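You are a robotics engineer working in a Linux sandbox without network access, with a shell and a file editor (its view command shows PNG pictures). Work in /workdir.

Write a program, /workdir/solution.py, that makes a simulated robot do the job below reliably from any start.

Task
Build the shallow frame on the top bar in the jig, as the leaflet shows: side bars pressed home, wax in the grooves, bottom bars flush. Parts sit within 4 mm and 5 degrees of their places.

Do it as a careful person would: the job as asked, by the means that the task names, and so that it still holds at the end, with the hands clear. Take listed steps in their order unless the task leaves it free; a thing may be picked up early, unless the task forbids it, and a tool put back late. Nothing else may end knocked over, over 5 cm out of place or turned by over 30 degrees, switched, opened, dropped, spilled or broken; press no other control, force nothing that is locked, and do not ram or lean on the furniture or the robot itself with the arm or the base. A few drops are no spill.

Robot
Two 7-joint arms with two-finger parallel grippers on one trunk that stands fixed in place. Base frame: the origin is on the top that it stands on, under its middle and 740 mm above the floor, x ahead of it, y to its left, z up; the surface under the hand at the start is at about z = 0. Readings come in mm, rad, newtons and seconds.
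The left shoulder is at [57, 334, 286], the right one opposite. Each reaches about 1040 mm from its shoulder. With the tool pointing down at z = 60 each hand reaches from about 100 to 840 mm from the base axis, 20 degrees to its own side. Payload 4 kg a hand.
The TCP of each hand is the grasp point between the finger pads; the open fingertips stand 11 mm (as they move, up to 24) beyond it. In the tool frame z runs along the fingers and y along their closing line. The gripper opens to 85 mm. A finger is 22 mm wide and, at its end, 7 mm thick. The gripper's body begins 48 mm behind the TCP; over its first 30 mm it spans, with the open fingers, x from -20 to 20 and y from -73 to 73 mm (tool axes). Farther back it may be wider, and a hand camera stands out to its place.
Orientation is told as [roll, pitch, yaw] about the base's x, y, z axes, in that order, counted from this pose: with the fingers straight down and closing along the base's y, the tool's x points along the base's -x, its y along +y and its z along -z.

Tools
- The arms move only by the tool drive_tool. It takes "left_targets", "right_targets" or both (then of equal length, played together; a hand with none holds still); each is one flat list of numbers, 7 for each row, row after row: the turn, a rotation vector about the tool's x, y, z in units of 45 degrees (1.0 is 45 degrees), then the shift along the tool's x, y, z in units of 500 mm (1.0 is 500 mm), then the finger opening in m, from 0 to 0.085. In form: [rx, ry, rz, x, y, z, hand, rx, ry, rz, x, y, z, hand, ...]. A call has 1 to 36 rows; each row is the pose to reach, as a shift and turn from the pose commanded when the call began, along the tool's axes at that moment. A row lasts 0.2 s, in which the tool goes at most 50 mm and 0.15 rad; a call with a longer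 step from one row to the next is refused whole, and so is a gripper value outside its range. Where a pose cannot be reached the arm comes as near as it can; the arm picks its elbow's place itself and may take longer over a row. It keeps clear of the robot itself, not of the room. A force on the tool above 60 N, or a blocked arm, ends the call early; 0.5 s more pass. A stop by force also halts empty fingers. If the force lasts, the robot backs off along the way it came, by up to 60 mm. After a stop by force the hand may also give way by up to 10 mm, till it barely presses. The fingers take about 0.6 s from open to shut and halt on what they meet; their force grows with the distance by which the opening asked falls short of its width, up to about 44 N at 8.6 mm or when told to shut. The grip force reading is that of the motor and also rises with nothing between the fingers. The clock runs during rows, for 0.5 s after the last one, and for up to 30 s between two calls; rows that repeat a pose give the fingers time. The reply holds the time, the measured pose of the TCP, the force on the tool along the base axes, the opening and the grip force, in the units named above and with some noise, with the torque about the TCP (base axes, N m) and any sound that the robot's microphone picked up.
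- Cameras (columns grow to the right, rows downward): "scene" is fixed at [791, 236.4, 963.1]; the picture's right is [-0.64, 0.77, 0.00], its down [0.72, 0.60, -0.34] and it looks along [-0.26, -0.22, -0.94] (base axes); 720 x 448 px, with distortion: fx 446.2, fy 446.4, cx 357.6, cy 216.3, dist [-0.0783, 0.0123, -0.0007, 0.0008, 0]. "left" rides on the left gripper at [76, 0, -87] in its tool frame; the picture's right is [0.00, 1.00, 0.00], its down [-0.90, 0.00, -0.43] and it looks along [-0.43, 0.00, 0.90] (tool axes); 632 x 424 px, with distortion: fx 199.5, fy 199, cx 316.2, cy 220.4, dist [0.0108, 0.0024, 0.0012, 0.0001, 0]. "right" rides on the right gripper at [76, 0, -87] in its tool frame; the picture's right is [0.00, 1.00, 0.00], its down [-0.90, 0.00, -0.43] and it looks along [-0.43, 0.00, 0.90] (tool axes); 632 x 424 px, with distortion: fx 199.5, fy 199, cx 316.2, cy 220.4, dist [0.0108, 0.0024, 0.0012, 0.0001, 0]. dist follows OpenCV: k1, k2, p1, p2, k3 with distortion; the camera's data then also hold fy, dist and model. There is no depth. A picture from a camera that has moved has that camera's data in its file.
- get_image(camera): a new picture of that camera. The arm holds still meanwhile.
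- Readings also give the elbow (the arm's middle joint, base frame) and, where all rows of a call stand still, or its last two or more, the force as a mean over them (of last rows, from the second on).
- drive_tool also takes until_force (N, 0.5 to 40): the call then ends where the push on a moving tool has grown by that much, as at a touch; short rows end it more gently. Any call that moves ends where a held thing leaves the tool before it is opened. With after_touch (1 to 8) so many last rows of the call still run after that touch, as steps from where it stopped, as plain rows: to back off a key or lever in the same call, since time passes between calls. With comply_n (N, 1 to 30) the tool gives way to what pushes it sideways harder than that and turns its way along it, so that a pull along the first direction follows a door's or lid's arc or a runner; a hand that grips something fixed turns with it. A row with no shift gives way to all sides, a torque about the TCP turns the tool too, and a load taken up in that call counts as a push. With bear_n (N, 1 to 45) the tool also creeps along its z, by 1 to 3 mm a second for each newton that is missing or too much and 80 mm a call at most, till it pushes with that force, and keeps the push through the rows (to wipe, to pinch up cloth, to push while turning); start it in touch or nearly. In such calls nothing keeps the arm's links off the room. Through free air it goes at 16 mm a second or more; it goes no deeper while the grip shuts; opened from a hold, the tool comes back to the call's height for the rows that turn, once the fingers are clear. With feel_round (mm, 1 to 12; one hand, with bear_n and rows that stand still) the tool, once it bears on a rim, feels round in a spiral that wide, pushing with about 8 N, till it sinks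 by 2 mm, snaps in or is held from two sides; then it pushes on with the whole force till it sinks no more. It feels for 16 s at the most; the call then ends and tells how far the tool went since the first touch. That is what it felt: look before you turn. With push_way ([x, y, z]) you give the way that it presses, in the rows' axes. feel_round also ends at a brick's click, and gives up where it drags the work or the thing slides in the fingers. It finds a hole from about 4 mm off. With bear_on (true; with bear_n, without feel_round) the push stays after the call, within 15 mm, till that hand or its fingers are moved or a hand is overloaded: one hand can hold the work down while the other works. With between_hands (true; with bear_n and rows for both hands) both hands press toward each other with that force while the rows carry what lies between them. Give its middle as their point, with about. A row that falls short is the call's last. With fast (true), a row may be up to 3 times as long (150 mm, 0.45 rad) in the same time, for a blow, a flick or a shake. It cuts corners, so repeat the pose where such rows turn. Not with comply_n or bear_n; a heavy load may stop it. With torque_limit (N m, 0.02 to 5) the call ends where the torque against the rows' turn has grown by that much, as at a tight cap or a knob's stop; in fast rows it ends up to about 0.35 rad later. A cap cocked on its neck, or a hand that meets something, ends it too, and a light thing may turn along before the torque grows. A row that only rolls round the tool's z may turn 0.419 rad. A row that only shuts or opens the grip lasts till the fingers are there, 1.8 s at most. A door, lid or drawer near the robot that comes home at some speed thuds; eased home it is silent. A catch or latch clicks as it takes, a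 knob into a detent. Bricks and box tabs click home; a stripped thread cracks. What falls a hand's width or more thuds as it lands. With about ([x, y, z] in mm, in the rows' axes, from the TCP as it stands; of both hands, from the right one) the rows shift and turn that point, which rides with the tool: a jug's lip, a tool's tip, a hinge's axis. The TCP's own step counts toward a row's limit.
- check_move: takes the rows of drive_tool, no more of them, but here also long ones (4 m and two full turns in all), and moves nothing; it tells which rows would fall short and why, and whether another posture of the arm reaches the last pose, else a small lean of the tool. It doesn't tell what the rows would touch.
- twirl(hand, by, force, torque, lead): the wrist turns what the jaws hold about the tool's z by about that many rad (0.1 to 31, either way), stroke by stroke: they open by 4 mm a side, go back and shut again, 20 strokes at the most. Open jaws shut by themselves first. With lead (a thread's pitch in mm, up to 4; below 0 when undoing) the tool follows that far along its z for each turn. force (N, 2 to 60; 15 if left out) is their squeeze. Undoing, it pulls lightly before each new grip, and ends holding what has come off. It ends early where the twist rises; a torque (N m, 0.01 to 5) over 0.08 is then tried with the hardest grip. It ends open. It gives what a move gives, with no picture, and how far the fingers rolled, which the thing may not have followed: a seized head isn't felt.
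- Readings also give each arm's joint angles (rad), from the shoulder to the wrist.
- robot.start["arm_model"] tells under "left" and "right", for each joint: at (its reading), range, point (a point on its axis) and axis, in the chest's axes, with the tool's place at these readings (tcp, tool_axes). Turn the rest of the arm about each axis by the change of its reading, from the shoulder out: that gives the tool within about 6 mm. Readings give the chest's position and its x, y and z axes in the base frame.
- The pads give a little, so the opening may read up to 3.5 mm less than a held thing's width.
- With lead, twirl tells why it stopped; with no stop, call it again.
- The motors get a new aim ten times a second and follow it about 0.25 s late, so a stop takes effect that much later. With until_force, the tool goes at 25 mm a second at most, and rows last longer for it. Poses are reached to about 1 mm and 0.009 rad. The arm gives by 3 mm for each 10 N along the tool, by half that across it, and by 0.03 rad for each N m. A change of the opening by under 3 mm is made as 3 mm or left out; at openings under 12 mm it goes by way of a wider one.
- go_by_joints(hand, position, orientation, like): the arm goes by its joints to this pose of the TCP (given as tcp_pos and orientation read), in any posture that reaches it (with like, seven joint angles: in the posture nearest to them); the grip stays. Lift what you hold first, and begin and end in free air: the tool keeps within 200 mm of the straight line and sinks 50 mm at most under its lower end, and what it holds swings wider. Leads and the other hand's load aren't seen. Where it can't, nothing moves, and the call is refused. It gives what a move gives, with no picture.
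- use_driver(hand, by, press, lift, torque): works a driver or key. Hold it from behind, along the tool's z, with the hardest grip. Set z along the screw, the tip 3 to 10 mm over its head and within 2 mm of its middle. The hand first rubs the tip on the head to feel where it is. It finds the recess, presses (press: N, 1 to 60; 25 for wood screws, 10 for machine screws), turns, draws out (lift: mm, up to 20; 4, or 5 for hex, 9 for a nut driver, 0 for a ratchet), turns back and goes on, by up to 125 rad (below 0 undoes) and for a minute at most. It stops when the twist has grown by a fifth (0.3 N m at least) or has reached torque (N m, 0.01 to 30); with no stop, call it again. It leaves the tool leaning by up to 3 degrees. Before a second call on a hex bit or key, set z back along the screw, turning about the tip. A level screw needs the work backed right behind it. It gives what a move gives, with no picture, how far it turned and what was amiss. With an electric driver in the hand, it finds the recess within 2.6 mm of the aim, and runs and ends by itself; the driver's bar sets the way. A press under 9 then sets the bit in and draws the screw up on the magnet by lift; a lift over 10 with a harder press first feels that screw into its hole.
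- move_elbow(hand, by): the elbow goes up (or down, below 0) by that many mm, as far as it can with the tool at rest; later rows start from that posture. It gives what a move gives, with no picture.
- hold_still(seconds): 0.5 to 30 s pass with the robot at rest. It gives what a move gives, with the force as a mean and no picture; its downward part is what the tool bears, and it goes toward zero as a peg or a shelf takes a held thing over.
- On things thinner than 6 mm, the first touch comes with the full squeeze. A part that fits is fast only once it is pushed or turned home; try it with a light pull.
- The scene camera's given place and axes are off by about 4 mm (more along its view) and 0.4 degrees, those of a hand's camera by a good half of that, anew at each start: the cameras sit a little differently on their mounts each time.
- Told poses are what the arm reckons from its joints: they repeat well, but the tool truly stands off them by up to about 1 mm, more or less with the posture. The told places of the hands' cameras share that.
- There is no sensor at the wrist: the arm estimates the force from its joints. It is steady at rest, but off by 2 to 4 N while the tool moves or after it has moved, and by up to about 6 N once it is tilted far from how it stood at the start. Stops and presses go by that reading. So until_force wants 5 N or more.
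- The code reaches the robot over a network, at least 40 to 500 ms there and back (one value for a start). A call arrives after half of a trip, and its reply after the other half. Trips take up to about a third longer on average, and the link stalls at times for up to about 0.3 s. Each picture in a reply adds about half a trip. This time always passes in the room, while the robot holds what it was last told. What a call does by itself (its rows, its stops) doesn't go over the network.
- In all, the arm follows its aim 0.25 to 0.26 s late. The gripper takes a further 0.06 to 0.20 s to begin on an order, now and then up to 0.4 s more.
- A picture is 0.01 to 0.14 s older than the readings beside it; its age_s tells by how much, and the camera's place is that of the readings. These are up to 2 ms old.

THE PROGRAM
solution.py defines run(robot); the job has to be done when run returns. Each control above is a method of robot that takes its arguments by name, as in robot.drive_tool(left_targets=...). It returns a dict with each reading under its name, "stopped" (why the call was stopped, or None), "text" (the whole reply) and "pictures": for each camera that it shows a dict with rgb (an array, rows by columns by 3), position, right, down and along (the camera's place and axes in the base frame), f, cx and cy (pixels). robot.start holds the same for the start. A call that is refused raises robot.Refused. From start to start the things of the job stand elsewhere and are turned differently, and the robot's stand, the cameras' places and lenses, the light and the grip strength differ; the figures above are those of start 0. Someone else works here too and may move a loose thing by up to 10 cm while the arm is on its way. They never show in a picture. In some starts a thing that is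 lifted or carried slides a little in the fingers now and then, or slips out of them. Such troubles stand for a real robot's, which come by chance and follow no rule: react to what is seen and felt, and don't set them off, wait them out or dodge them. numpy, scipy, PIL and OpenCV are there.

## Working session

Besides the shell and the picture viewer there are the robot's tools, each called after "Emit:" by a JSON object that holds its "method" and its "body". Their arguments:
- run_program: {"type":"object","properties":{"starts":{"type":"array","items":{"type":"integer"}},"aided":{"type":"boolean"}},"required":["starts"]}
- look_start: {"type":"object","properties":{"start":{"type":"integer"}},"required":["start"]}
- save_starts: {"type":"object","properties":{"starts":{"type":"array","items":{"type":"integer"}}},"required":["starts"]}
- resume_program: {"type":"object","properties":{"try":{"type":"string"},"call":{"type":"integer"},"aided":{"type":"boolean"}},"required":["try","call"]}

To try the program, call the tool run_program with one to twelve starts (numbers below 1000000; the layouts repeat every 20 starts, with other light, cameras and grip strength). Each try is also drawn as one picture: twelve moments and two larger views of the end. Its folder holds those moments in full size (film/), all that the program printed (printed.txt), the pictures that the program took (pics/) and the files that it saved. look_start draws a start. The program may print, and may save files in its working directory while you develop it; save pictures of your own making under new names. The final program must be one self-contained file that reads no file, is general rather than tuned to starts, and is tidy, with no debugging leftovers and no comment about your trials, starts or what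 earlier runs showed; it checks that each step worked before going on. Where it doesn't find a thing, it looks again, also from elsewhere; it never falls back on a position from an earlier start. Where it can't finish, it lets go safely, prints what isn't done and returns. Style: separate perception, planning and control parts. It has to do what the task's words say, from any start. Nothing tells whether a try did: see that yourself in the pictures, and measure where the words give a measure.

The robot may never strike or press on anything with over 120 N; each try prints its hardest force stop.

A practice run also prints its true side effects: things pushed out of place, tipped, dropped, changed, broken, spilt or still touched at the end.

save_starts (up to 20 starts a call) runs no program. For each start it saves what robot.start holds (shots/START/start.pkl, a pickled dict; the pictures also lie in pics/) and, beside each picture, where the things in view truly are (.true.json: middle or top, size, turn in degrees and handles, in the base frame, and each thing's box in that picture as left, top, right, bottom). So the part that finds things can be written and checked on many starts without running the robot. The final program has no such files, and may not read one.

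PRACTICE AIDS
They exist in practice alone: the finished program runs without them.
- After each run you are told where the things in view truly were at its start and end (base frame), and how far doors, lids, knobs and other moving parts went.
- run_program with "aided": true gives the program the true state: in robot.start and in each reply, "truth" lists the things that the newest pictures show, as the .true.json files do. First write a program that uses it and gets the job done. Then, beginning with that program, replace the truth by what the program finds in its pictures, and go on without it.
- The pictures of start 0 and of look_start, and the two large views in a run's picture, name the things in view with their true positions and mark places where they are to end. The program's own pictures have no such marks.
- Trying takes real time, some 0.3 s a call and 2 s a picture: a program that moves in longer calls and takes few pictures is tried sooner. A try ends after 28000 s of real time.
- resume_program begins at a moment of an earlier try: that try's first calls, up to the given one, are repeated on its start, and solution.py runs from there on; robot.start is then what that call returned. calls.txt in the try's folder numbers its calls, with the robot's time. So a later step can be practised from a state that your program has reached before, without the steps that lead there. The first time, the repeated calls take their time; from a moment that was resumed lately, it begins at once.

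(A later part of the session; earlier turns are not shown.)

Emit:
{"method": "run_program", "body": {"starts": [40,42,43,45,49,52,54], "aided": true}}

```text
start 40: the program ran to its end; ended at 361 s after 225 calls; force stops 0; side effects: none; picture: runs/035_start40/film.png
truly, at the start (base frame, mm): wax foundation sheet middle [580.0, -37.0, 70.0], turned 180.0 degrees; frame bottom bar middle [623.0, 159.0, 4.0], turned 170.0 degrees; frame bottom bar middle [579.0, 79.0, 18.0], turned -177.0 degrees; frame side bar middle [815.0, -35.0, 78.0], turned -90.0 degrees; frame side bar middle [345.0, -35.0, 78.0], turned -90.0 degrees; leaflet middle [491.0, -237.0, 133.0], turned 177.0 degrees; frame top bar middle [580.0, 32.0, 23.0], turned 180.0 degrees
truly, at the end (base frame, mm): wax foundation sheet middle [581.0, 32.0, 88.0], turned 180.0 degrees; frame bottom bar middle [580.0, 26.0, 150.0], turned 180.0 degrees; frame bottom bar middle [579.0, 38.0, 150.0], turned 180.0 degrees; frame side bar middle [407.0, 32.0, 84.0], turned 180.0 degrees; frame side bar middle [754.0, 32.0, 84.0], turned 0.0 degrees; leaflet middle [491.0, -237.0, 133.0], turned 177.0 degrees; frame top bar middle [580.0, 32.0, 23.0], turned 180.0 degrees
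128#77 >> stopped in row 3 (left hand): the held thing left the tool; the commanded pose is now the measured one
128#77     drive_tool [580.5, -36.7, 277.0] [0.1 0.1 0. ] f [-1.3, -0.5, -0.7] m [0.07, -0.29, 0.21] w 0.0 TOUCH [583.0, -7.0, 81.0] y180.0 t28 z[26.0, 137.0]
128#77 FAIL a part slipped from the fingers
130#78    landed [([584.0, -38.0, 70.0], -180.0, 3, [8.0, 132.0])]
160#96 choose_grip ->  cost 0.0 direct True w 2.0 heading 0 down -1.00 tcp [  3.9 -71.5 109.7]
177#105 DROP w 261 [  3.7 -66.7 101.3]
179#106    landed [([584.0, -38.0, 70.0], -180.0, 3, [8.0, 132.0])]
179#106 FAIL a part slipped from the fingers
211#125 choose_grip ->  cost 0.0 direct True w 2.0 heading 0 down -1.00 tcp [  4.3 -71.5 109.9]
328#202 DROP b2 248 [  0.5   5.5 171.9]
330#203    landed [([580.0, 26.0, 150.0], 180.0, 0, [146.0, 154.0]), ([579.0, 38.0, 150.0], 180.0, 0, [146.0, 154.0])]
330#203 FAIL a part slipped from the fingers
360#225 FAIL out of place: wax sheet
Not done: the last check (out of place: wax sheet).

start 42: the program ran to its end; ended at 310 s after 241 calls; force stops 0; side effects: none; picture: runs/035_start42/film.png
truly, at the start (base frame, mm): wax foundation sheet middle [580.0, -37.0, 70.0], turned 180.0 degrees; frame bottom bar middle [534.0, 153.0, 14.0], turned -165.0 degrees; frame bottom bar middle [582.0, 68.0, 18.0], turned 179.0 degrees; frame side bar middle [815.0, -35.0, 78.0], turned -90.0 degrees; frame side bar middle [345.0, -35.0, 78.0], turned -90.0 degrees; frame top bar middle [580.0, 32.0, 23.0], turned 180.0 degrees; leaflet middle [704.0, -274.0, 133.0], turned -160.0 degrees
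truly, at the end (base frame, mm): wax foundation sheet middle [581.0, 32.0, 88.0], turned -180.0 degrees; frame bottom bar middle [578.0, 26.0, 150.0], turned -180.0 degrees; frame bottom bar middle [580.0, 38.0, 150.0], turned -180.0 degrees; frame side bar middle [407.0, 32.0, 84.0], turned -180.0 degrees; frame side bar middle [754.0, 32.0, 84.0], turned 0.0 degrees; frame top bar middle [580.0, 32.0, 23.0], turned -180.0 degrees; leaflet middle [704.0, -274.0, 133.0], turned -160.0 degrees
111#77 >> heard: thud
111#77 DROP w 205 [-20. -38. 176.]
113#78    landed [([553.0, 7.0, 61.0], 180.0, 9, [0.0, 123.0])]
113#78 FAIL a part slipped from the fingers
142#97 choose_grip ->  cost 0.0 direct True w 2.0 heading -0 down -0.99 tcp [-26.3 -18.8 100.7]
171#119 enter_grooves -> False ((0, 0),)
178#128 enter_grooves -> False ((0, 0),)
186#137 enter_grooves -> False ((0.6, 0),)
193#146 enter_grooves -> False ((-0.6, 0),)
201#155 enter_grooves -> False ((0, 1),)
238#187 DROP b1 303 [  0.5  -5.8 171.8]
241#188    landed [([578.0, 26.0, 150.0], -180.0, 0, [146.0, 154.0]), ([582.0, 68.0, 18.0], 179.0, 0, [14.0, 22.0])]
241#188 FAIL a part slipped from the fingers
The frame is built.

start 43: the program ran to its end; ended at 411 s after 258 calls; force stops 0; side effects: none; picture: runs/035_start43/film.png
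truly, at the start (base frame, mm): wax foundation sheet middle [580.0, -37.0, 70.0], turned 180.0 degrees; frame bottom bar middle [556.0, 165.0, 12.0], turned 165.0 degrees; frame bottom bar middle [580.0, 77.0, 18.0], turned 180.0 degrees; frame side bar middle [815.0, -35.0, 78.0], turned -90.0 degrees; frame side bar middle [345.0, -35.0, 78.0], turned -90.0 degrees; leaflet middle [611.0, -259.0, 133.0], turned -172.0 degrees; frame top bar middle [580.0, 32.0, 23.0], turned 180.0 degrees
truly, at the end (base frame, mm): wax foundation sheet middle [581.0, 32.0, 88.0], turned 180.0 degrees; frame bottom bar middle [580.0, 25.0, 150.0], turned 180.0 degrees; frame bottom bar middle [580.0, 38.0, 150.0], turned 180.0 degrees; frame side bar middle [407.0, 32.0, 84.0], turned -180.0 degrees; frame side bar middle [754.0, 31.0, 84.0], turned 1.0 degrees; leaflet middle [611.0, -259.0, 133.0], turned -172.0 degrees; frame top bar middle [580.0, 32.0, 23.0], turned 180.0 degrees
46#22 DROP s1 482 [37.3 64.  86. ]
48#23    landed [([815.0, -35.0, 78.0], -90.0, 0, [8.0, 148.0]), ([714.0, 165.0, 13.0], -67.0, 95, [-1.0, 27.0])]
48#23 FAIL a part slipped from the fingers
79#45 choose_grip ->  cost 10.0 direct False w 28.0 heading -136 down -0.99 tcp [136.3 139.   29.6]
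99#54 FAIL the side bar has to be laid down for a better grip
111#62 put_down ->  
140#80 choose_grip ->  cost 4.0 direct True w 28.0 heading 79 down -0.52 tcp [-51.9 241.9  26.3]
150#85 FAIL the side bar could not be taken up
189#104 choose_grip ->  cost 2.0 direct True w 28.0 heading 97 down -0.53 tcp [-14.  252.1  22.5]
306#180 enter_grooves -> False ((0, 0),)
362#221 centre_end ->  (-1, np.float64(-0.6422575885950131))
The frame is built.

start 45: the program ran to its end; ended at 359 s after 252 calls; force stops 0; side effects: none; picture: runs/035_start45/film.png
truly, at the start (base frame, mm): wax foundation sheet middle [580.0, -37.0, 70.0], turned 180.0 degrees; frame bottom bar middle [563.0, 165.0, 4.0], turned 177.0 degrees; frame bottom bar middle [580.0, 77.0, 18.0], turned 180.0 degrees; frame side bar middle [815.0, -35.0, 78.0], turned -90.0 degrees; frame side bar middle [345.0, -35.0, 78.0], turned -90.0 degrees; leaflet middle [458.0, -255.0, 133.0], turned -179.0 degrees; frame top bar middle [580.0, 32.0, 23.0], turned 180.0 degrees
truly, at the end (base frame, mm): wax foundation sheet middle [580.0, 32.0, 88.0], turned -180.0 degrees; frame bottom bar middle [581.0, 25.0, 155.0], turned -180.0 degrees; frame bottom bar middle [580.0, 77.0, 18.0], turned 180.0 degrees; frame side bar middle [407.0, 32.0, 84.0], turned 180.0 degrees; frame side bar middle [754.0, 32.0, 84.0], turned 0.0 degrees; leaflet middle [458.0, -255.0, 133.0], turned -179.0 degrees; frame top bar middle [580.0, 32.0, 23.0], turned -180.0 degrees
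112#75 >> heard: thud
112#75 DROP w 168 [ -0.  -69.6 175.9]
114#76    landed [([583.0, -38.0, 70.0], 180.0, 3, [8.0, 132.0])]
114#76 FAIL a part slipped from the fingers
143#95 choose_grip ->  cost 0.0 direct True w 2.0 heading 0 down -1.00 tcp [  3.  -71.5 109.3]
206#139 DROP b1 319 [  0.6  -6.2 172.1]
207#140    landed [([581.0, 26.0, 155.0], -180.0, 56, [149.0, 160.0]), ([580.0, 77.0, 18.0], 180.0, 0, [14.0, 22.0])]
207#140 FAIL a part slipped from the fingers
242#164 centre_end ->  (1, np.float64(-0.8896464553327204))
244#167 FAIL the bottom bar is not in its slots
267#184 FAIL the bottom bar is not in its slots
290#201 FAIL the bottom bar is not in its slots
313#218 FAIL the bottom bar is not in its slots
335#235 FAIL the bottom bar is not in its slots
359#252 FAIL the bottom bar is not in its slots
Not done: the first bottom bar, the second bottom bar, the last check (the bottom bar is not in its slots).

start 49: the program ran to its end; ended at 412 s after 389 calls; force stops 0; side effects: none; picture: runs/035_start49/film.png
truly, at the start (base frame, mm): wax foundation sheet middle [580.0, -37.0, 70.0], turned 180.0 degrees; frame bottom bar middle [606.0, 155.0, 12.0], turned -168.0 degrees; frame bottom bar middle [580.0, 77.0, 18.0], turned 180.0 degrees; frame side bar middle [815.0, -35.0, 78.0], turned -90.0 degrees; frame side bar middle [345.0, -35.0, 78.0], turned -90.0 degrees; leaflet middle [524.0, -262.0, 133.0], turned -172.0 degrees; frame top bar middle [580.0, 32.0, 23.0], turned 180.0 degrees
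truly, at the end (base frame, mm): wax foundation sheet middle [580.0, 32.0, 88.0], turned -180.0 degrees; frame bottom bar middle [580.0, 26.0, 150.0], turned -180.0 degrees; frame bottom bar middle [581.0, 38.0, 150.0], turned -180.0 degrees; frame side bar middle [407.0, 31.0, 84.0], turned -180.0 degrees; frame side bar middle [754.0, 32.0, 84.0], turned -179.0 degrees; leaflet middle [524.0, -262.0, 133.0], turned -172.0 degrees; frame top bar middle [580.0, 32.0, 23.0], turned -180.0 degrees
43#22 DROP s1 658 [173.5  24.   86. ]
44#23    landed [([815.0, -35.0, 78.0], -90.0, 0, [8.0, 148.0]), ([792.0, 187.0, 9.0], -15.0, 91, [-1.0, 19.0])]
44#23 FAIL a part slipped from the fingers
72#83 choose_grip ->  cost 30.4 direct True w 28.0 heading 97 down -0.60 tcp [218.9 204.   27.2]
92#91 >> stopped in row 2 (left hand): the held thing left the tool; the commanded pose is now the measured one
92#91     drive_tool [798.9, 236.3, 31.4] [-8.5 53.1 93.4] f [0.3, -0.9, -0.5] m [-0.31, -0.13, 0.01] w 0.0 TOUCH 
92#91 FAIL a part slipped from the fingers
94#92    landed []
124#171 choose_grip ->  cost 22.5 direct False w 28.0 heading -62 down -0.97 tcp [231.2 161.6  28.4]
146#180 take -> False side bar w 60.4
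146#180 FAIL the side bar could not be taken up
148#181 >> left hand out of reach, approached as far as the arm can: row 4 (row 4: joint 4 at its end (1 is at the shoulder); short by 20.0 mm and 0.0 rad)
174#198 choose_grip ->  cost 4.0 direct True w 28.0 heading 105 down -0.59 tcp [230.4 205.   25.8]
275#273 enter_grooves -> False ((0, 0),)
307#300 >> stopped in row 2 (left hand): the held thing left the tool; the commanded pose is now the measured one
307#300     drive_tool [559.3, 91.4, 201.7] [ 0.2 -0.3 -0.1] f [0.3, 0.9, -0.5] m [-0.06, 0.01, 0.06] w 0.0 TOUCH [568.0, 102.0, 19.0] y-180.0 t0 z[14.0, 24.0]
307#300 FAIL a part slipped from the fingers
308#301    landed [([568.0, 102.0, 18.0], -180.0, 0, [14.0, 22.0]), ([579.0, 77.0, 18.0], -180.0, 0, [14.0, 22.0])]
408#383 centre_end ->  (1, np.float64(0.19455078865048386))
The frame is built.

start 52: the program ran to its end; ended at 361 s after 218 calls; force stops 0; side effects: none; picture: runs/035_start52/film.png
truly, at the start (base frame, mm): wax foundation sheet middle [480.0, -37.0, 70.0], turned 180.0 degrees; frame bottom bar middle [452.0, 164.0, 4.0], turned 171.0 degrees; frame bottom bar middle [480.0, 77.0, 18.0], turned 180.0 degrees; frame side bar middle [715.0, -35.0, 78.0], turned -90.0 degrees; frame side bar middle [245.0, -35.0, 78.0], turned -90.0 degrees; leaflet middle [418.0, -263.0, 133.0], turned 159.0 degrees; frame top bar middle [480.0, 32.0, 23.0], turned 180.0 degrees
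truly, at the end (base frame, mm): wax foundation sheet middle [480.0, 32.0, 88.0], turned -180.0 degrees; frame bottom bar middle [481.0, 26.0, 150.0], turned -180.0 degrees; frame bottom bar middle [481.0, 38.0, 150.0], turned -180.0 degrees; frame side bar middle [307.0, 32.0, 84.0], turned 0.0 degrees; frame side bar middle [654.0, 32.0, 84.0], turned 0.0 degrees; leaflet middle [418.0, -263.0, 133.0], turned 159.0 degrees; frame top bar middle [480.0, 32.0, 23.0], turned -180.0 degrees
88#49 DROP s2 515 [-71.4  64.   86. ]
90#50    landed [([325.0, 221.0, 10.0], 81.0, 94, [0.0, 20.0]), ([654.0, 32.0, 84.0], 0.0, 0, [15.0, 154.0])]
90#50 FAIL a part slipped from the fingers
122#72 choose_grip ->  cost 10.0 direct False w 28.0 heading -56 down -1.00 tcp [-158.4  194.3   26.9]
140#81 FAIL the side bar has to be laid down for a better grip
154#90 put_down ->  
183#108 choose_grip ->  cost 2.0 direct True w 28.0 heading 80 down -0.52 tcp [-51.3 241.2  22.6]
The frame is built.

start 54: the program ran to its end; ended at 278 s after 188 calls; force stops 0; side effects: none; picture: runs/035_start54/film.png
truly, at the start (base frame, mm): wax foundation sheet middle [480.0, -37.0, 70.0], turned 180.0 degrees; frame bottom bar middle [521.0, 159.0, 4.0], turned 170.0 degrees; frame bottom bar middle [480.0, 74.0, 18.0], turned 180.0 degrees; frame side bar middle [715.0, -35.0, 78.0], turned -90.0 degrees; frame side bar middle [245.0, -35.0, 78.0], turned -90.0 degrees; leaflet middle [506.0, -256.0, 133.0], turned 179.0 degrees; frame top bar middle [480.0, 32.0, 23.0], turned 180.0 degrees
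truly, at the end (base frame, mm): wax foundation sheet middle [481.0, 32.0, 88.0], turned -180.0 degrees; frame bottom bar middle [480.0, 26.0, 150.0], turned -180.0 degrees; frame bottom bar middle [480.0, 38.0, 150.0], turned -180.0 degrees; frame side bar middle [307.0, 32.0, 84.0], turned -180.0 degrees; frame side bar middle [654.0, 32.0, 84.0], turned -1.0 degrees; leaflet middle [506.0, -256.0, 133.0], turned 179.0 degrees; frame top bar middle [480.0, 32.0, 23.0], turned -180.0 degrees
42#22 DROP s1 122 [-235.   -23.3   86. ]
44#23    landed [([715.0, -35.0, 78.0], -90.0, 0, [8.0, 148.0]), ([242.0, 119.0, 5.0], 129.0, 90, [0.0, 9.0])]
44#23 FAIL a part slipped from the fingers
74#41 choose_grip ->  cost 4.0 direct True w 28.0 heading 62 down -0.57 tcp [-213.4  131.6   23.1]
227#148 centre_end ->  (-1, np.float64(-0.5686567483360634))
The frame is built.
```

```bash
cd /workdir; for r in 028 031 032 035; do echo $r $(cat runs/${r}_*/log.txt | grep -c "enter_grooves -> True") $(cat runs/${r}_*/log.txt | grep -c "enter_grooves -> False"); done; grep -E "^(16[3-9]|1[7-9][0-9]|20[0-9])#" runs/035_start42/log.txt | grep -E "locate_held|enter_grooves|TOUCH|locate_frame" | cut -c1-175 | sed 's/wax sheet//; s/locate_//'
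```

```text
028 11 0
031 6 2
032 5 1
035 7 7
169#118 frame -> True [-0.6  0.5 -0.1] [-0.01, 0.05, -0.03] sup [0.88]
169#118 held -> True  sup 0.94 centre [578.9  35.  202.8] rel [ -1.    1.5 140.9] [-0.8, 0.96, -0.25] | [580.0, 32.0, 205.0] y-180.0 t1 z[139.0, 270.0]
171#119 enter_grooves -> False ((0, 0),)
172#122 frame -> True [-0.5  0.4 -0. ] [-0.04, 0.03, 0.03] sup [0.83]
172#122 held -> True  sup 0.93 centre [558.4  -5.8 238.2] rel [-21.3 -38.5 176.2] [0.07, 0.7, 0.05] | [558.0, -6.0, 238.0] y-180.0 t1 z[174.0, 302.0]
176#127 frame -> True [-0.6  0.5 -0. ] [0.06, 0.06, 0.05] sup [0.87]
176#127 held -> True  sup 0.91 centre [579.3  32.6 204.3] rel [ -1.   -0.1 142.3] [-0.18, 1.25, 0.19] | [580.0, 32.0, 205.0] y-180.0 t1 z[139.0, 270.0]
178#128 enter_grooves -> False ((0, 0),)
179#131 frame -> True [-0.4  0.2  0. ] [-0.14, 0.02, 0.01] sup [0.84]
179#131 held -> True  sup 0.93 centre [558.5  -5.9 237.1] rel [-21.3 -38.9 175. ] [0.04, 0.78, 0.09] | [559.0, -7.0, 237.0] y-180.0 t1 z[173.0, 301.0]
184#136 frame -> True [ 0.4  0.4 -0.2] [0.05, 0.06, -0.0] sup [0.89]
184#136 held -> True  sup 0.92 centre [579.9  33.5 204.4] rel [  1.2   0.9 142.6] [-0.05, -1.08, 0.18] | [580.0, 33.0, 205.0] y-180.0 t1 z[139.0, 270.0]
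186#137 enter_grooves -> False ((0.6, 0),)
187#140 frame -> True [ 0.4  0.4 -0.1] [-0.03, 0.02, -0.02] sup [0.83]
187#140 held -> True  sup 0.92 centre [559.2  -5.5 238. ] rel [-20.1 -38.1 176.1] [0.13, -0.37, 0.14] | [559.0, -6.0, 238.0] y-180.0 t0 z[174.0, 301.0]
191#145 frame -> True [ 0.2  0.5 -0.1] [0.07, 0.03, -0.03] sup [0.88]
191#145 held -> True  sup 0.89 centre [577.9  33.  204. ] rel [ -6.1   0.4 142.3] [-0.13, 4.09, 0.19] | [578.0, 32.0, 204.0] y-180.0 t4 z[130.0, 278.0]
193#146 enter_grooves -> False ((-0.6, 0),)
194#149 frame -> True [0.4 0.3 0. ] [-0.03, 0.01, -0.03] sup [0.82]
194#149 held -> True  sup 0.89 centre [558.   -6.  238.3] rel [-25.4 -38.8 176.4] [-0.01, 3.4, 0.17] | [558.0, -7.0, 238.0] y-180.0 t3 z[167.0, 310.0]
199#154 frame -> True [ 0.3  0.4 -0.1] [-0.37, 0.04, -0.04] sup [0.93]
199#154 held -> True  sup 0.89 centre [578.5  36.  200.9] rel [ -0.8   1.8 139. ] [-0.26, -0.38, -0.5] | [579.0, 34.0, 202.0] y180.0 t0 z[140.0, 265.0]
201#155 enter_grooves -> False ((0, 1),)
202#158 frame -> True [ 0.5  0.1 -0. ] [-0.27, 0.01, -0.04] sup [0.84]
202#158 held -> True  sup 0.89 centre [558.8  -5.7 237.5] rel [-20.9 -39.  175.4] [0.19, -0.01, -0.07] | [559.0, -7.0, 238.0] y180.0 t0 z[175.0, 300.0]
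208#165 frame -> True [ 0.3  0.4 -0.2] [-0.0, 0.03, -0.05] sup [0.9]
208#165 held -> True  sup 0.93 centre [579.4  34.7 201. ] rel [  0.1   1.4 139.2] [-0.64, -0.32, -0.29] | [580.0, 32.0, 203.0] y-180.0 t0 z[140.0, 265.0]
208#165 enter_grooves -> True ((0, -1),)
```

```bash
cd /workdir; for s in 032_start41 035_start43 035_start49; do echo $s; grep -B7 "enter_grooves -> False" runs/$s/log.txt | grep -v " locate -> " | cut -c1-185| sed 's/wax sheet//; s/locate_//; s/drive_tool//'; done
```

```text
032_start41
196#119      [558.7, -5.6, 283.2] [0.4 0.  0.1] f [-0.1, 0.9, -0.7] m [-0.04, -0.08, 0.1] w 2.0  [559.0, -6.0, 237.0] y-180.0 t0 z[175.0, 299.0]
198#120      [579.7, 33.1, 279.6] [ 0.  -0.3  0.3] f [0.5, -1.0, -0.8] m [0.21, 0.16, -0.06] w 2.0  [581.0, 33.0, 234.0] y-180.0 t0 z[171.0, 296.0]
200#121      [579.0, 33.1, 251.7] [ 0.1 -0.9  0.3] f [-1.5, 0.5, 1.7] m [-0.16, -0.53, 0.14] w 2.0  [580.0, 33.0, 205.0] y-180.0 t1 z[141.0, 270.0]
200#123 frame -> True [ 0.6  0.1 -0.1] [-0.21, -0.01, -0.05] sup [0.8]
200#123 held -> True  sup 0.93 centre [580.2  33.6 205.3] rel [  1.3   0.7 143.4] [0.15, -0.99, 0.3] | [580.0, 33.0, 205.0] y-180.0 t1 z[140.0, 270.0]
203#124      [579.0, 33.7, 289.3] [ 0.1 -0.3  0.3] f [-0.1, -0.9, 1.4] m [0.12, -0.05, -0.04] w 2.0  [580.0, 34.0, 243.0] y-180.0 t0 z[180.0, 306.0]
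203#124 enter_grooves -> False ((0, 0),)
035_start43
297#173 held -> True  sup 0.96 centre [560.1  -4.5 238.6] rel [-19.8 -37.7 176.4] [-0.04, 0.03, -0.19] | [560.0, -5.0, 238.0] y180.0 t0 z[176.0, 300.0]
297#173 measure_held ->  
299#174      [558.8, -4.6, 277.0] [ 0.  -0.1  0.2] f [-0.4, 0.8, -1.0] m [-0.09, -0.02, -0.01] w 2.0  [560.0, -5.0, 238.0] y-180.0 t0 z[175.0, 300.0]
300#175      [578.4, 33.6, 270.3] [ 0.  -0.1  0.2] f [-1.1, -0.1, 0.0] m [0.03, -0.2, -0.02] w 2.0  [579.0, 33.0, 231.0] y-180.0 t0 z[169.0, 293.0]
301#176      [579.2, 33.3, 271.7] [ 0.1 -0.2  0.1] f [0.2, 0.5, -0.8] m [-0.05, 0.03, 0.01] w 2.0  [580.0, 33.0, 232.0] y-180.0 t0 z[170.0, 294.0]
304#177      [579.4, 33.0, 245.4] [ 0.1 -0.6  0.2] f [-1.8, 0.4, 2.0] m [0.05, -0.12, 0.01] w 2.0 TOUCH [581.0, 33.0, 206.0] y-180.0 t1 z[141.0, 270.0]
306#180      [579.6, 33.4, 285.6] [ 0.  -0.3  0.2] f [0.1, 0.3, -0.9] m [-0.03, 0.15, -0.05] w 2.0  [580.0, 33.0, 246.0] y-180.0 t1 z[182.0, 310.0]
306#180 enter_grooves -> False ((0, 0),)
035_start49
268#267 held -> True  sup 0.94 centre [559.3  -6.  238.5] rel [-20.6 -38.5 176.4] [-0.07, 0.03, -0.03] | [560.0, -7.0, 238.0] y-180.0 t0 z[175.0, 300.0]
268#267 measure_held ->  
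270#268      [559.1, -6.4, 277.7] [ 0.1 -0.2  0.1] f [1.6, 0.7, -1.5] m [-0.15, 0.16, 0.0] w 2.0  [560.0, -7.0, 237.0] y-180.0 t0 z[175.0, 299.0]
271#269      [580.4, 31.5, 271.4] [ 0.  -0.2  0.2] f [-1.0, -0.6, -1.0] m [0.12, -0.2, -0.01] w 2.0  [581.0, 31.0, 231.0] y-180.0 t0 z[169.0, 293.0]
273#270      [580.0, 31.4, 247.7] [ 0.2 -0.4  0.3] f [-0.1, -0.6, -0.7] m [0.08, -0.02, 0.11] w 2.0 TOUCH [581.0, 31.0, 207.0] y-180.0 t0 z[144.0, 270.0]
275#273      [580.0, 31.1, 287.2] [ 0.2 -0.3  0.3] f [-0.5, -1.7, -3.4] m [0.22, -0.1, -0.01] w 2.0  [581.0, 31.0, 247.0] y-180.0 t0 z[184.0, 309.0]
275#273 enter_grooves -> False ((0, 0),)
```

```bash
cd /workdir && cat mk.sh && wc -l src/*.py && cat src/a_geometry.py src/b_kit.py
```

```text
#!/bin/bash
# mk.sh [verbosity | final]
cd /workdir; cat src/[a-z]_*.py > solution.py
if [ "$1" != final ]; then sed "s/VERBOSE_/${1:-1}/" tail.py >> solution.py; [ -n "$2" ] && cat $2 >> solution.py; fi
python -m py_compile solution.py && echo built
  144 src/a_geometry.py
   88 src/b_kit.py
  269 src/c_fit.py
  315 src/d_find.py
  182 src/e_plan.py
  134 src/f_control.py
  543 src/g_job.py
 1675 total
"""Builds a shallow beehive frame on the top bar that lies in the jig.

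Parts: geometry, the model of the kit, perception, planning, control, the job.
Lengths are in mm; angles are in degrees unless a name says otherwise.
"""
import itertools

import cv2
import numpy as np
from scipy.ndimage import gaussian_filter1d
from scipy.spatial import cKDTree
from scipy.spatial.transform import Rotation


# ======================================================================
# Geometry
# ======================================================================

X, Y, Z = np.eye(3)


def turn(axis, degrees):
    """Rotation matrix about a unit axis."""
    return Rotation.from_rotvec(np.radians(degrees) * np.asarray(axis, float)).as_matrix()


def turn_vector(matrix):
    """Rotation vector of a matrix, in degrees."""
    return np.degrees(Rotation.from_matrix(matrix).as_rotvec())


def unit(vectors):
    return vectors / np.linalg.norm(vectors, axis=-1, keepdims=True)


def grid(*axes):
    """All combinations of the values, one in each row."""
    return np.stack(np.meshgrid(*axes, indexing="ij"), -1).reshape(-1, len(axes))


class Pose:
    """A rigid transform. `a @ b` chains two of them, `a(points)` maps points."""

    def __init__(self, p=(0, 0, 0), R=None):
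        self.p = np.array(p, float)
        self.R = np.eye(3) if R is None else np.array(R, float)

    def __call__(self, points):
        return np.asarray(points, float) @ self.R.T + self.p

    def __matmul__(self, other):
        return Pose(self(other.p), self.R @ other.R)

    @property
    def inv(self):
        return Pose(-self.R.T @ self.p, self.R.T)

    def moved(self, shift):
        """The same pose shifted along the outer axes."""
        return Pose(self.p + shift, self.R)

    def ahead(self, distance):
        """The same pose shifted along its own z."""
        return self.moved(self.R[:, 2] * distance)

    def near(self, other, distance, angle):
        way = self.inv @ other
        return np.linalg.norm(way.p) < distance and np.linalg.norm(turn_vector(way.R)) < angle


def between(a, b, share):
    """The pose that lies this share of the way from a to b."""
    way = turn_vector(a.R.T @ b.R) * share
    return Pose(a.p + share * (b.p - a.p), a.R @ Rotation.from_rotvec(np.radians(way)).as_matrix())


class Shape:
    """A union of convex blocks, each with eight corners and a colour."""

    BITS = np.array(list(itertools.product((0, 1), repeat=3)))
    EDGES = np.array([(a, b) for a, b in itertools.combinations(range(8), 2) if a ^ b in (1, 2, 4)])

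    def __init__(self, blocks):
        self.corners = np.array([corners for corners, _ in blocks], float)
        self.colours = np.array([colour for _, colour in blocks], float)
        normals, offsets = [], []
        for axis, side in itertools.product(range(3), (0, 1)):
            face = self.corners[:, self.BITS[:, axis] == side]
            normal = unit(np.cross(face[:, 3] - face[:, 0], face[:, 2] - face[:, 1]))
            outward = face.mean(1) - self.corners.mean(1)
            normal *= np.sign((normal * outward).sum(1, keepdims=True))
            normals.append(normal)
            offsets.append((normal * face.mean(1)).sum(1))
        self.normals, self.offsets = np.stack(normals, 1), np.stack(offsets, 1)

    def cast(self, origin, rays):
        """First hit of each ray: distance (inf for none), block number and face normal."""
        distance = np.full(len(rays), np.inf)
        number, normal = np.zeros(len(rays), int), np.zeros((len(rays), 3))
        for i, (normals, offsets) in enumerate(zip(self.normals, self.offsets)):
            slope = normals @ rays.T + 1e-12
            t = (offsets - normals @ origin)[:, None] / slope
            entry = np.where(slope < 0, t, -np.inf)
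            near, far = entry.max(0), np.where(slope > 0, t, np.inf).min(0)
            hit = np.flatnonzero((near < far) & (near > 0) & (near < distance))
            distance[hit], number[hit] = near[hit], i
            normal[hit] = normals[entry[:, hit].argmax(0)]
        return distance, number, normal

    def clearance(self, points, enough):
        """How far the nearest of the points stays outside the shape, at the least; no more than is enough."""
        low, high = self.corners.min((0, 1)) - enough, self.corners.max((0, 1)) + enough
        points = points[((low < points) & (points < high)).all(1)]
        return (self.normals @ points.T - self.offsets[..., None]).max(1).min(initial=enough)

    def skin(self, spacing):
        """Points spread over the faces of the blocks."""
        points = []
        for corners in self.corners:
            counts = np.linalg.norm(corners[[4, 2, 1]] - corners[0], axis=1) // spacing + 2
            shares = grid(*(np.linspace(0, 1, int(count)) for count in counts))
            shares = shares[(shares % 1 == 0).any(1), None]
            points.append(np.where(self.BITS, shares, 1 - shares).prod(2) @ corners)
        return np.vstack(points)


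def block(colour, x, y, z, x_top=None, y_top=None):
    """An upright block; its top may have other bounds than its bottom."""
    xs, ys = (x, x_top or x), (y, y_top or y)
    return np.array([(xs[k][i], ys[k][j], z[k]) for i, j, k in Shape.BITS], float), colour


def mirrored(axis, blocks):
    """The blocks together with their mirror images."""
    return blocks + [(corners * (1 - 2 * axis), colour) for corners, colour in blocks]


def placed(pose, blocks):
    return [(pose(corners), colour) for corners, colour in blocks]


def span(half):
    return -half, half


# ======================================================================
# Model of the kit and of the gripper
# ======================================================================
# The kit's frame has its origin on the table under the middle of the jig,
# x along the top bar, away from the robot, and the wax rack on its -y side.

PINE, GROOVE = (235, 205, 160), (125, 105, 78)
WAX, BROWN, GREY = (250, 195, 85), (158, 112, 85), (104, 100, 100)
UNKNOWN = (np.nan,) * 3

JIG_TOP, LUG_TOP, BODY_TOP = 14.0, 24.0, 32.0
TOP_LENGTH, TOP_WIDTH, NECK_X = 432.0, 22.0, 173.5
SIDE_LENGTH, SIDE_WIDTH, FORK_WIDTH, SIDE_THICKNESS = 140.0, 28.0, 34.0, 9.0
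FRAME_TOP = JIG_TOP + SIDE_LENGTH
WAX_LENGTH, WAX_HEIGHT, WAX_THICKNESS, WAX_HOME = 343.0, 124.0, 2.0, 26.0
BAR_LENGTH, BAR_WIDTH, SLOT_Y = 356.0, 8.0, 6.0
LEAFLET_Y = -127.0

NEAR, FAR = -1, 1
HOLDERS = {end: Pose((235 * end, -67, 8), turn(Z, 90 * end)) for end in (NEAR, FAR)}
NECKS = {end: Pose((NECK_X * end, 0, JIG_TOP)) for end in (NEAR, FAR)}
RACK = Pose((0, -67, 8))
WAX_PLACE = Pose((0, 0, WAX_HOME))
SLOTS = [Pose((0, SLOT_Y * side, FRAME_TOP - BAR_WIDTH / 2)) for side in (-1, 1)]

JIG_BLOCKS = (
    [block(BROWN, span(246), span(30), (0, JIG_TOP)),
     block(BROWN, span(110), (57, 73), (0, 5)),
     block(BROWN, span(118), (-79, -55), (0, 8))]
    + mirrored(Y, [block(BROWN, span(30), (11.5, 26), (JIG_TOP, 21))]
               + mirrored(X, [block(BROWN, (100, 150), (11.5, 26), (JIG_TOP, 21))]))
    + mirrored(X, [block(BROWN, (216.5, 228), span(14), (JIG_TOP, 21)),
                   block(BROWN, (110, 130), (33, 97), (0, JIG_TOP)),
                   block(BROWN, (200, 270), (-81, -53), (0, 8)),
                   block(BROWN, (211, 259), (-80, -54), (8, 35))])
    + placed(RACK, mirrored(Y, [block(BROWN, span(100), (1.7, 8), (0, 27))])))

TOP_BLOCKS = (
    [block(PINE, span(168.7), span(11), (JIG_TOP, WAX_HOME - 0.2)),
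     block(GROOVE, span(168.7), span(2.6), (WAX_HOME - 0.2, WAX_HOME))]
    + mirrored(Y, [block(PINE, span(168.7), (2.6, 11), (WAX_HOME - 0.2, BODY_TOP))])
    + mirrored(X, [block(PINE, (168.7, 178.3), span(8), (JIG_TOP, LUG_TOP)),
                   block(PINE, (178.3, 216), span(11), (JIG_TOP, LUG_TOP))]))

SIDE_BLOCKS = (
    [block(GROOVE, span(1.5), span(1.4), (10, 132)),
     block(PINE, span(1.5), span(1.9), (132, SIDE_LENGTH))]
    + mirrored(Y, [block(PINE, span(4.5), (8.5, 17), (0.6, 10), y_top=(8, 17)),
                   block(PINE, span(4.5), (1.4, 17), (10, 49)),
                   block(PINE, span(4.5), (1.4, 17), (49, 62), y_top=(1.4, 14)),
                   block(PINE, span(4.5), (1.4, 14), (62, 127)),
                   block(PINE, span(4.5), (1.4, 14), (127, 132), y_top=(2.6, 14)),
                   block(PINE, span(4.5), (10.1, 14), (132, SIDE_LENGTH), y_top=(10.7, 14))]))

WAX_BLOCKS = [block(WAX, span(WAX_LENGTH / 2), span(WAX_THICKNESS / 2), (0, WAX_HEIGHT))]
BAR_BLOCKS = [block(PINE, span(BAR_LENGTH / 2), span(BAR_WIDTH / 2), span(BAR_WIDTH / 2))]

JIG, TOP_BAR = Shape(JIG_BLOCKS), Shape(TOP_BLOCKS)
LEAFLET_ROOM = Shape([block(UNKNOWN, span(335), (-400, LEAFLET_Y), (0, 270), y_top=(-400, LEAFLET_Y - 100))])
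LAID_OUT = Shape(TOP_BLOCKS + placed(RACK, WAX_BLOCKS)
                 + placed(HOLDERS[NEAR], SIDE_BLOCKS) + placed(HOLDERS[FAR], SIDE_BLOCKS))

FINGERTIP, FINGER_WIDTH = 24.0, 22.0
HAND_SHADOW = Shape([block(UNKNOWN, (24, 25), span(20), (-75, -5))])


def gripper_shape(opening):
    """A generous outline of the gripper in the tool frame: it hides what lies behind it."""
    inner = opening / 2
    tip = np.interp(opening, (20, 50, 85), (FINGERTIP, 21, 11)) + 1.5
    return Shape([block(UNKNOWN, span(21), span(48), (-200, -49)),
                  block(UNKNOWN, span(40), span(48), (-200, -64))] + mirrored(Y, [
        block(UNKNOWN, span(12), (inner, inner + 17), (tip - 24, tip), y_top=(inner, inner + 10)),
        block(UNKNOWN, span(20), (inner, 75), (-75, tip - 40),
              x_top=span(16), y_top=(inner, inner + 34)),
        block(UNKNOWN, span(15), (inner, inner + 26), (tip - 40, tip - 24), y_top=(inner, inner + 17))]))


def hand_room(opening):
    """The room that hand, camera and wrist need, with the space between the fingers, as they advance along z."""
    inner, knuckle = opening / 2, 64 + opening / 10
    return Shape([block(UNKNOWN, span(11), span(inner + 10), (4, FINGERTIP), y_top=span(inner + 7.5)),
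                  block(UNKNOWN, span(14), span(inner + 33), (-24, 4), span(11), span(inner + 10)),
                  block(UNKNOWN, span(20), span(knuckle), (-60, -24), y_top=span(inner + 33)),
                  block(UNKNOWN, span(20), span(knuckle), (-400, -60)),
                  block(UNKNOWN, span(55), span(55), (-400, -72), span(42), span(42)),
                  block(UNKNOWN, (0, 102), span(27), (-400, -70))])
```

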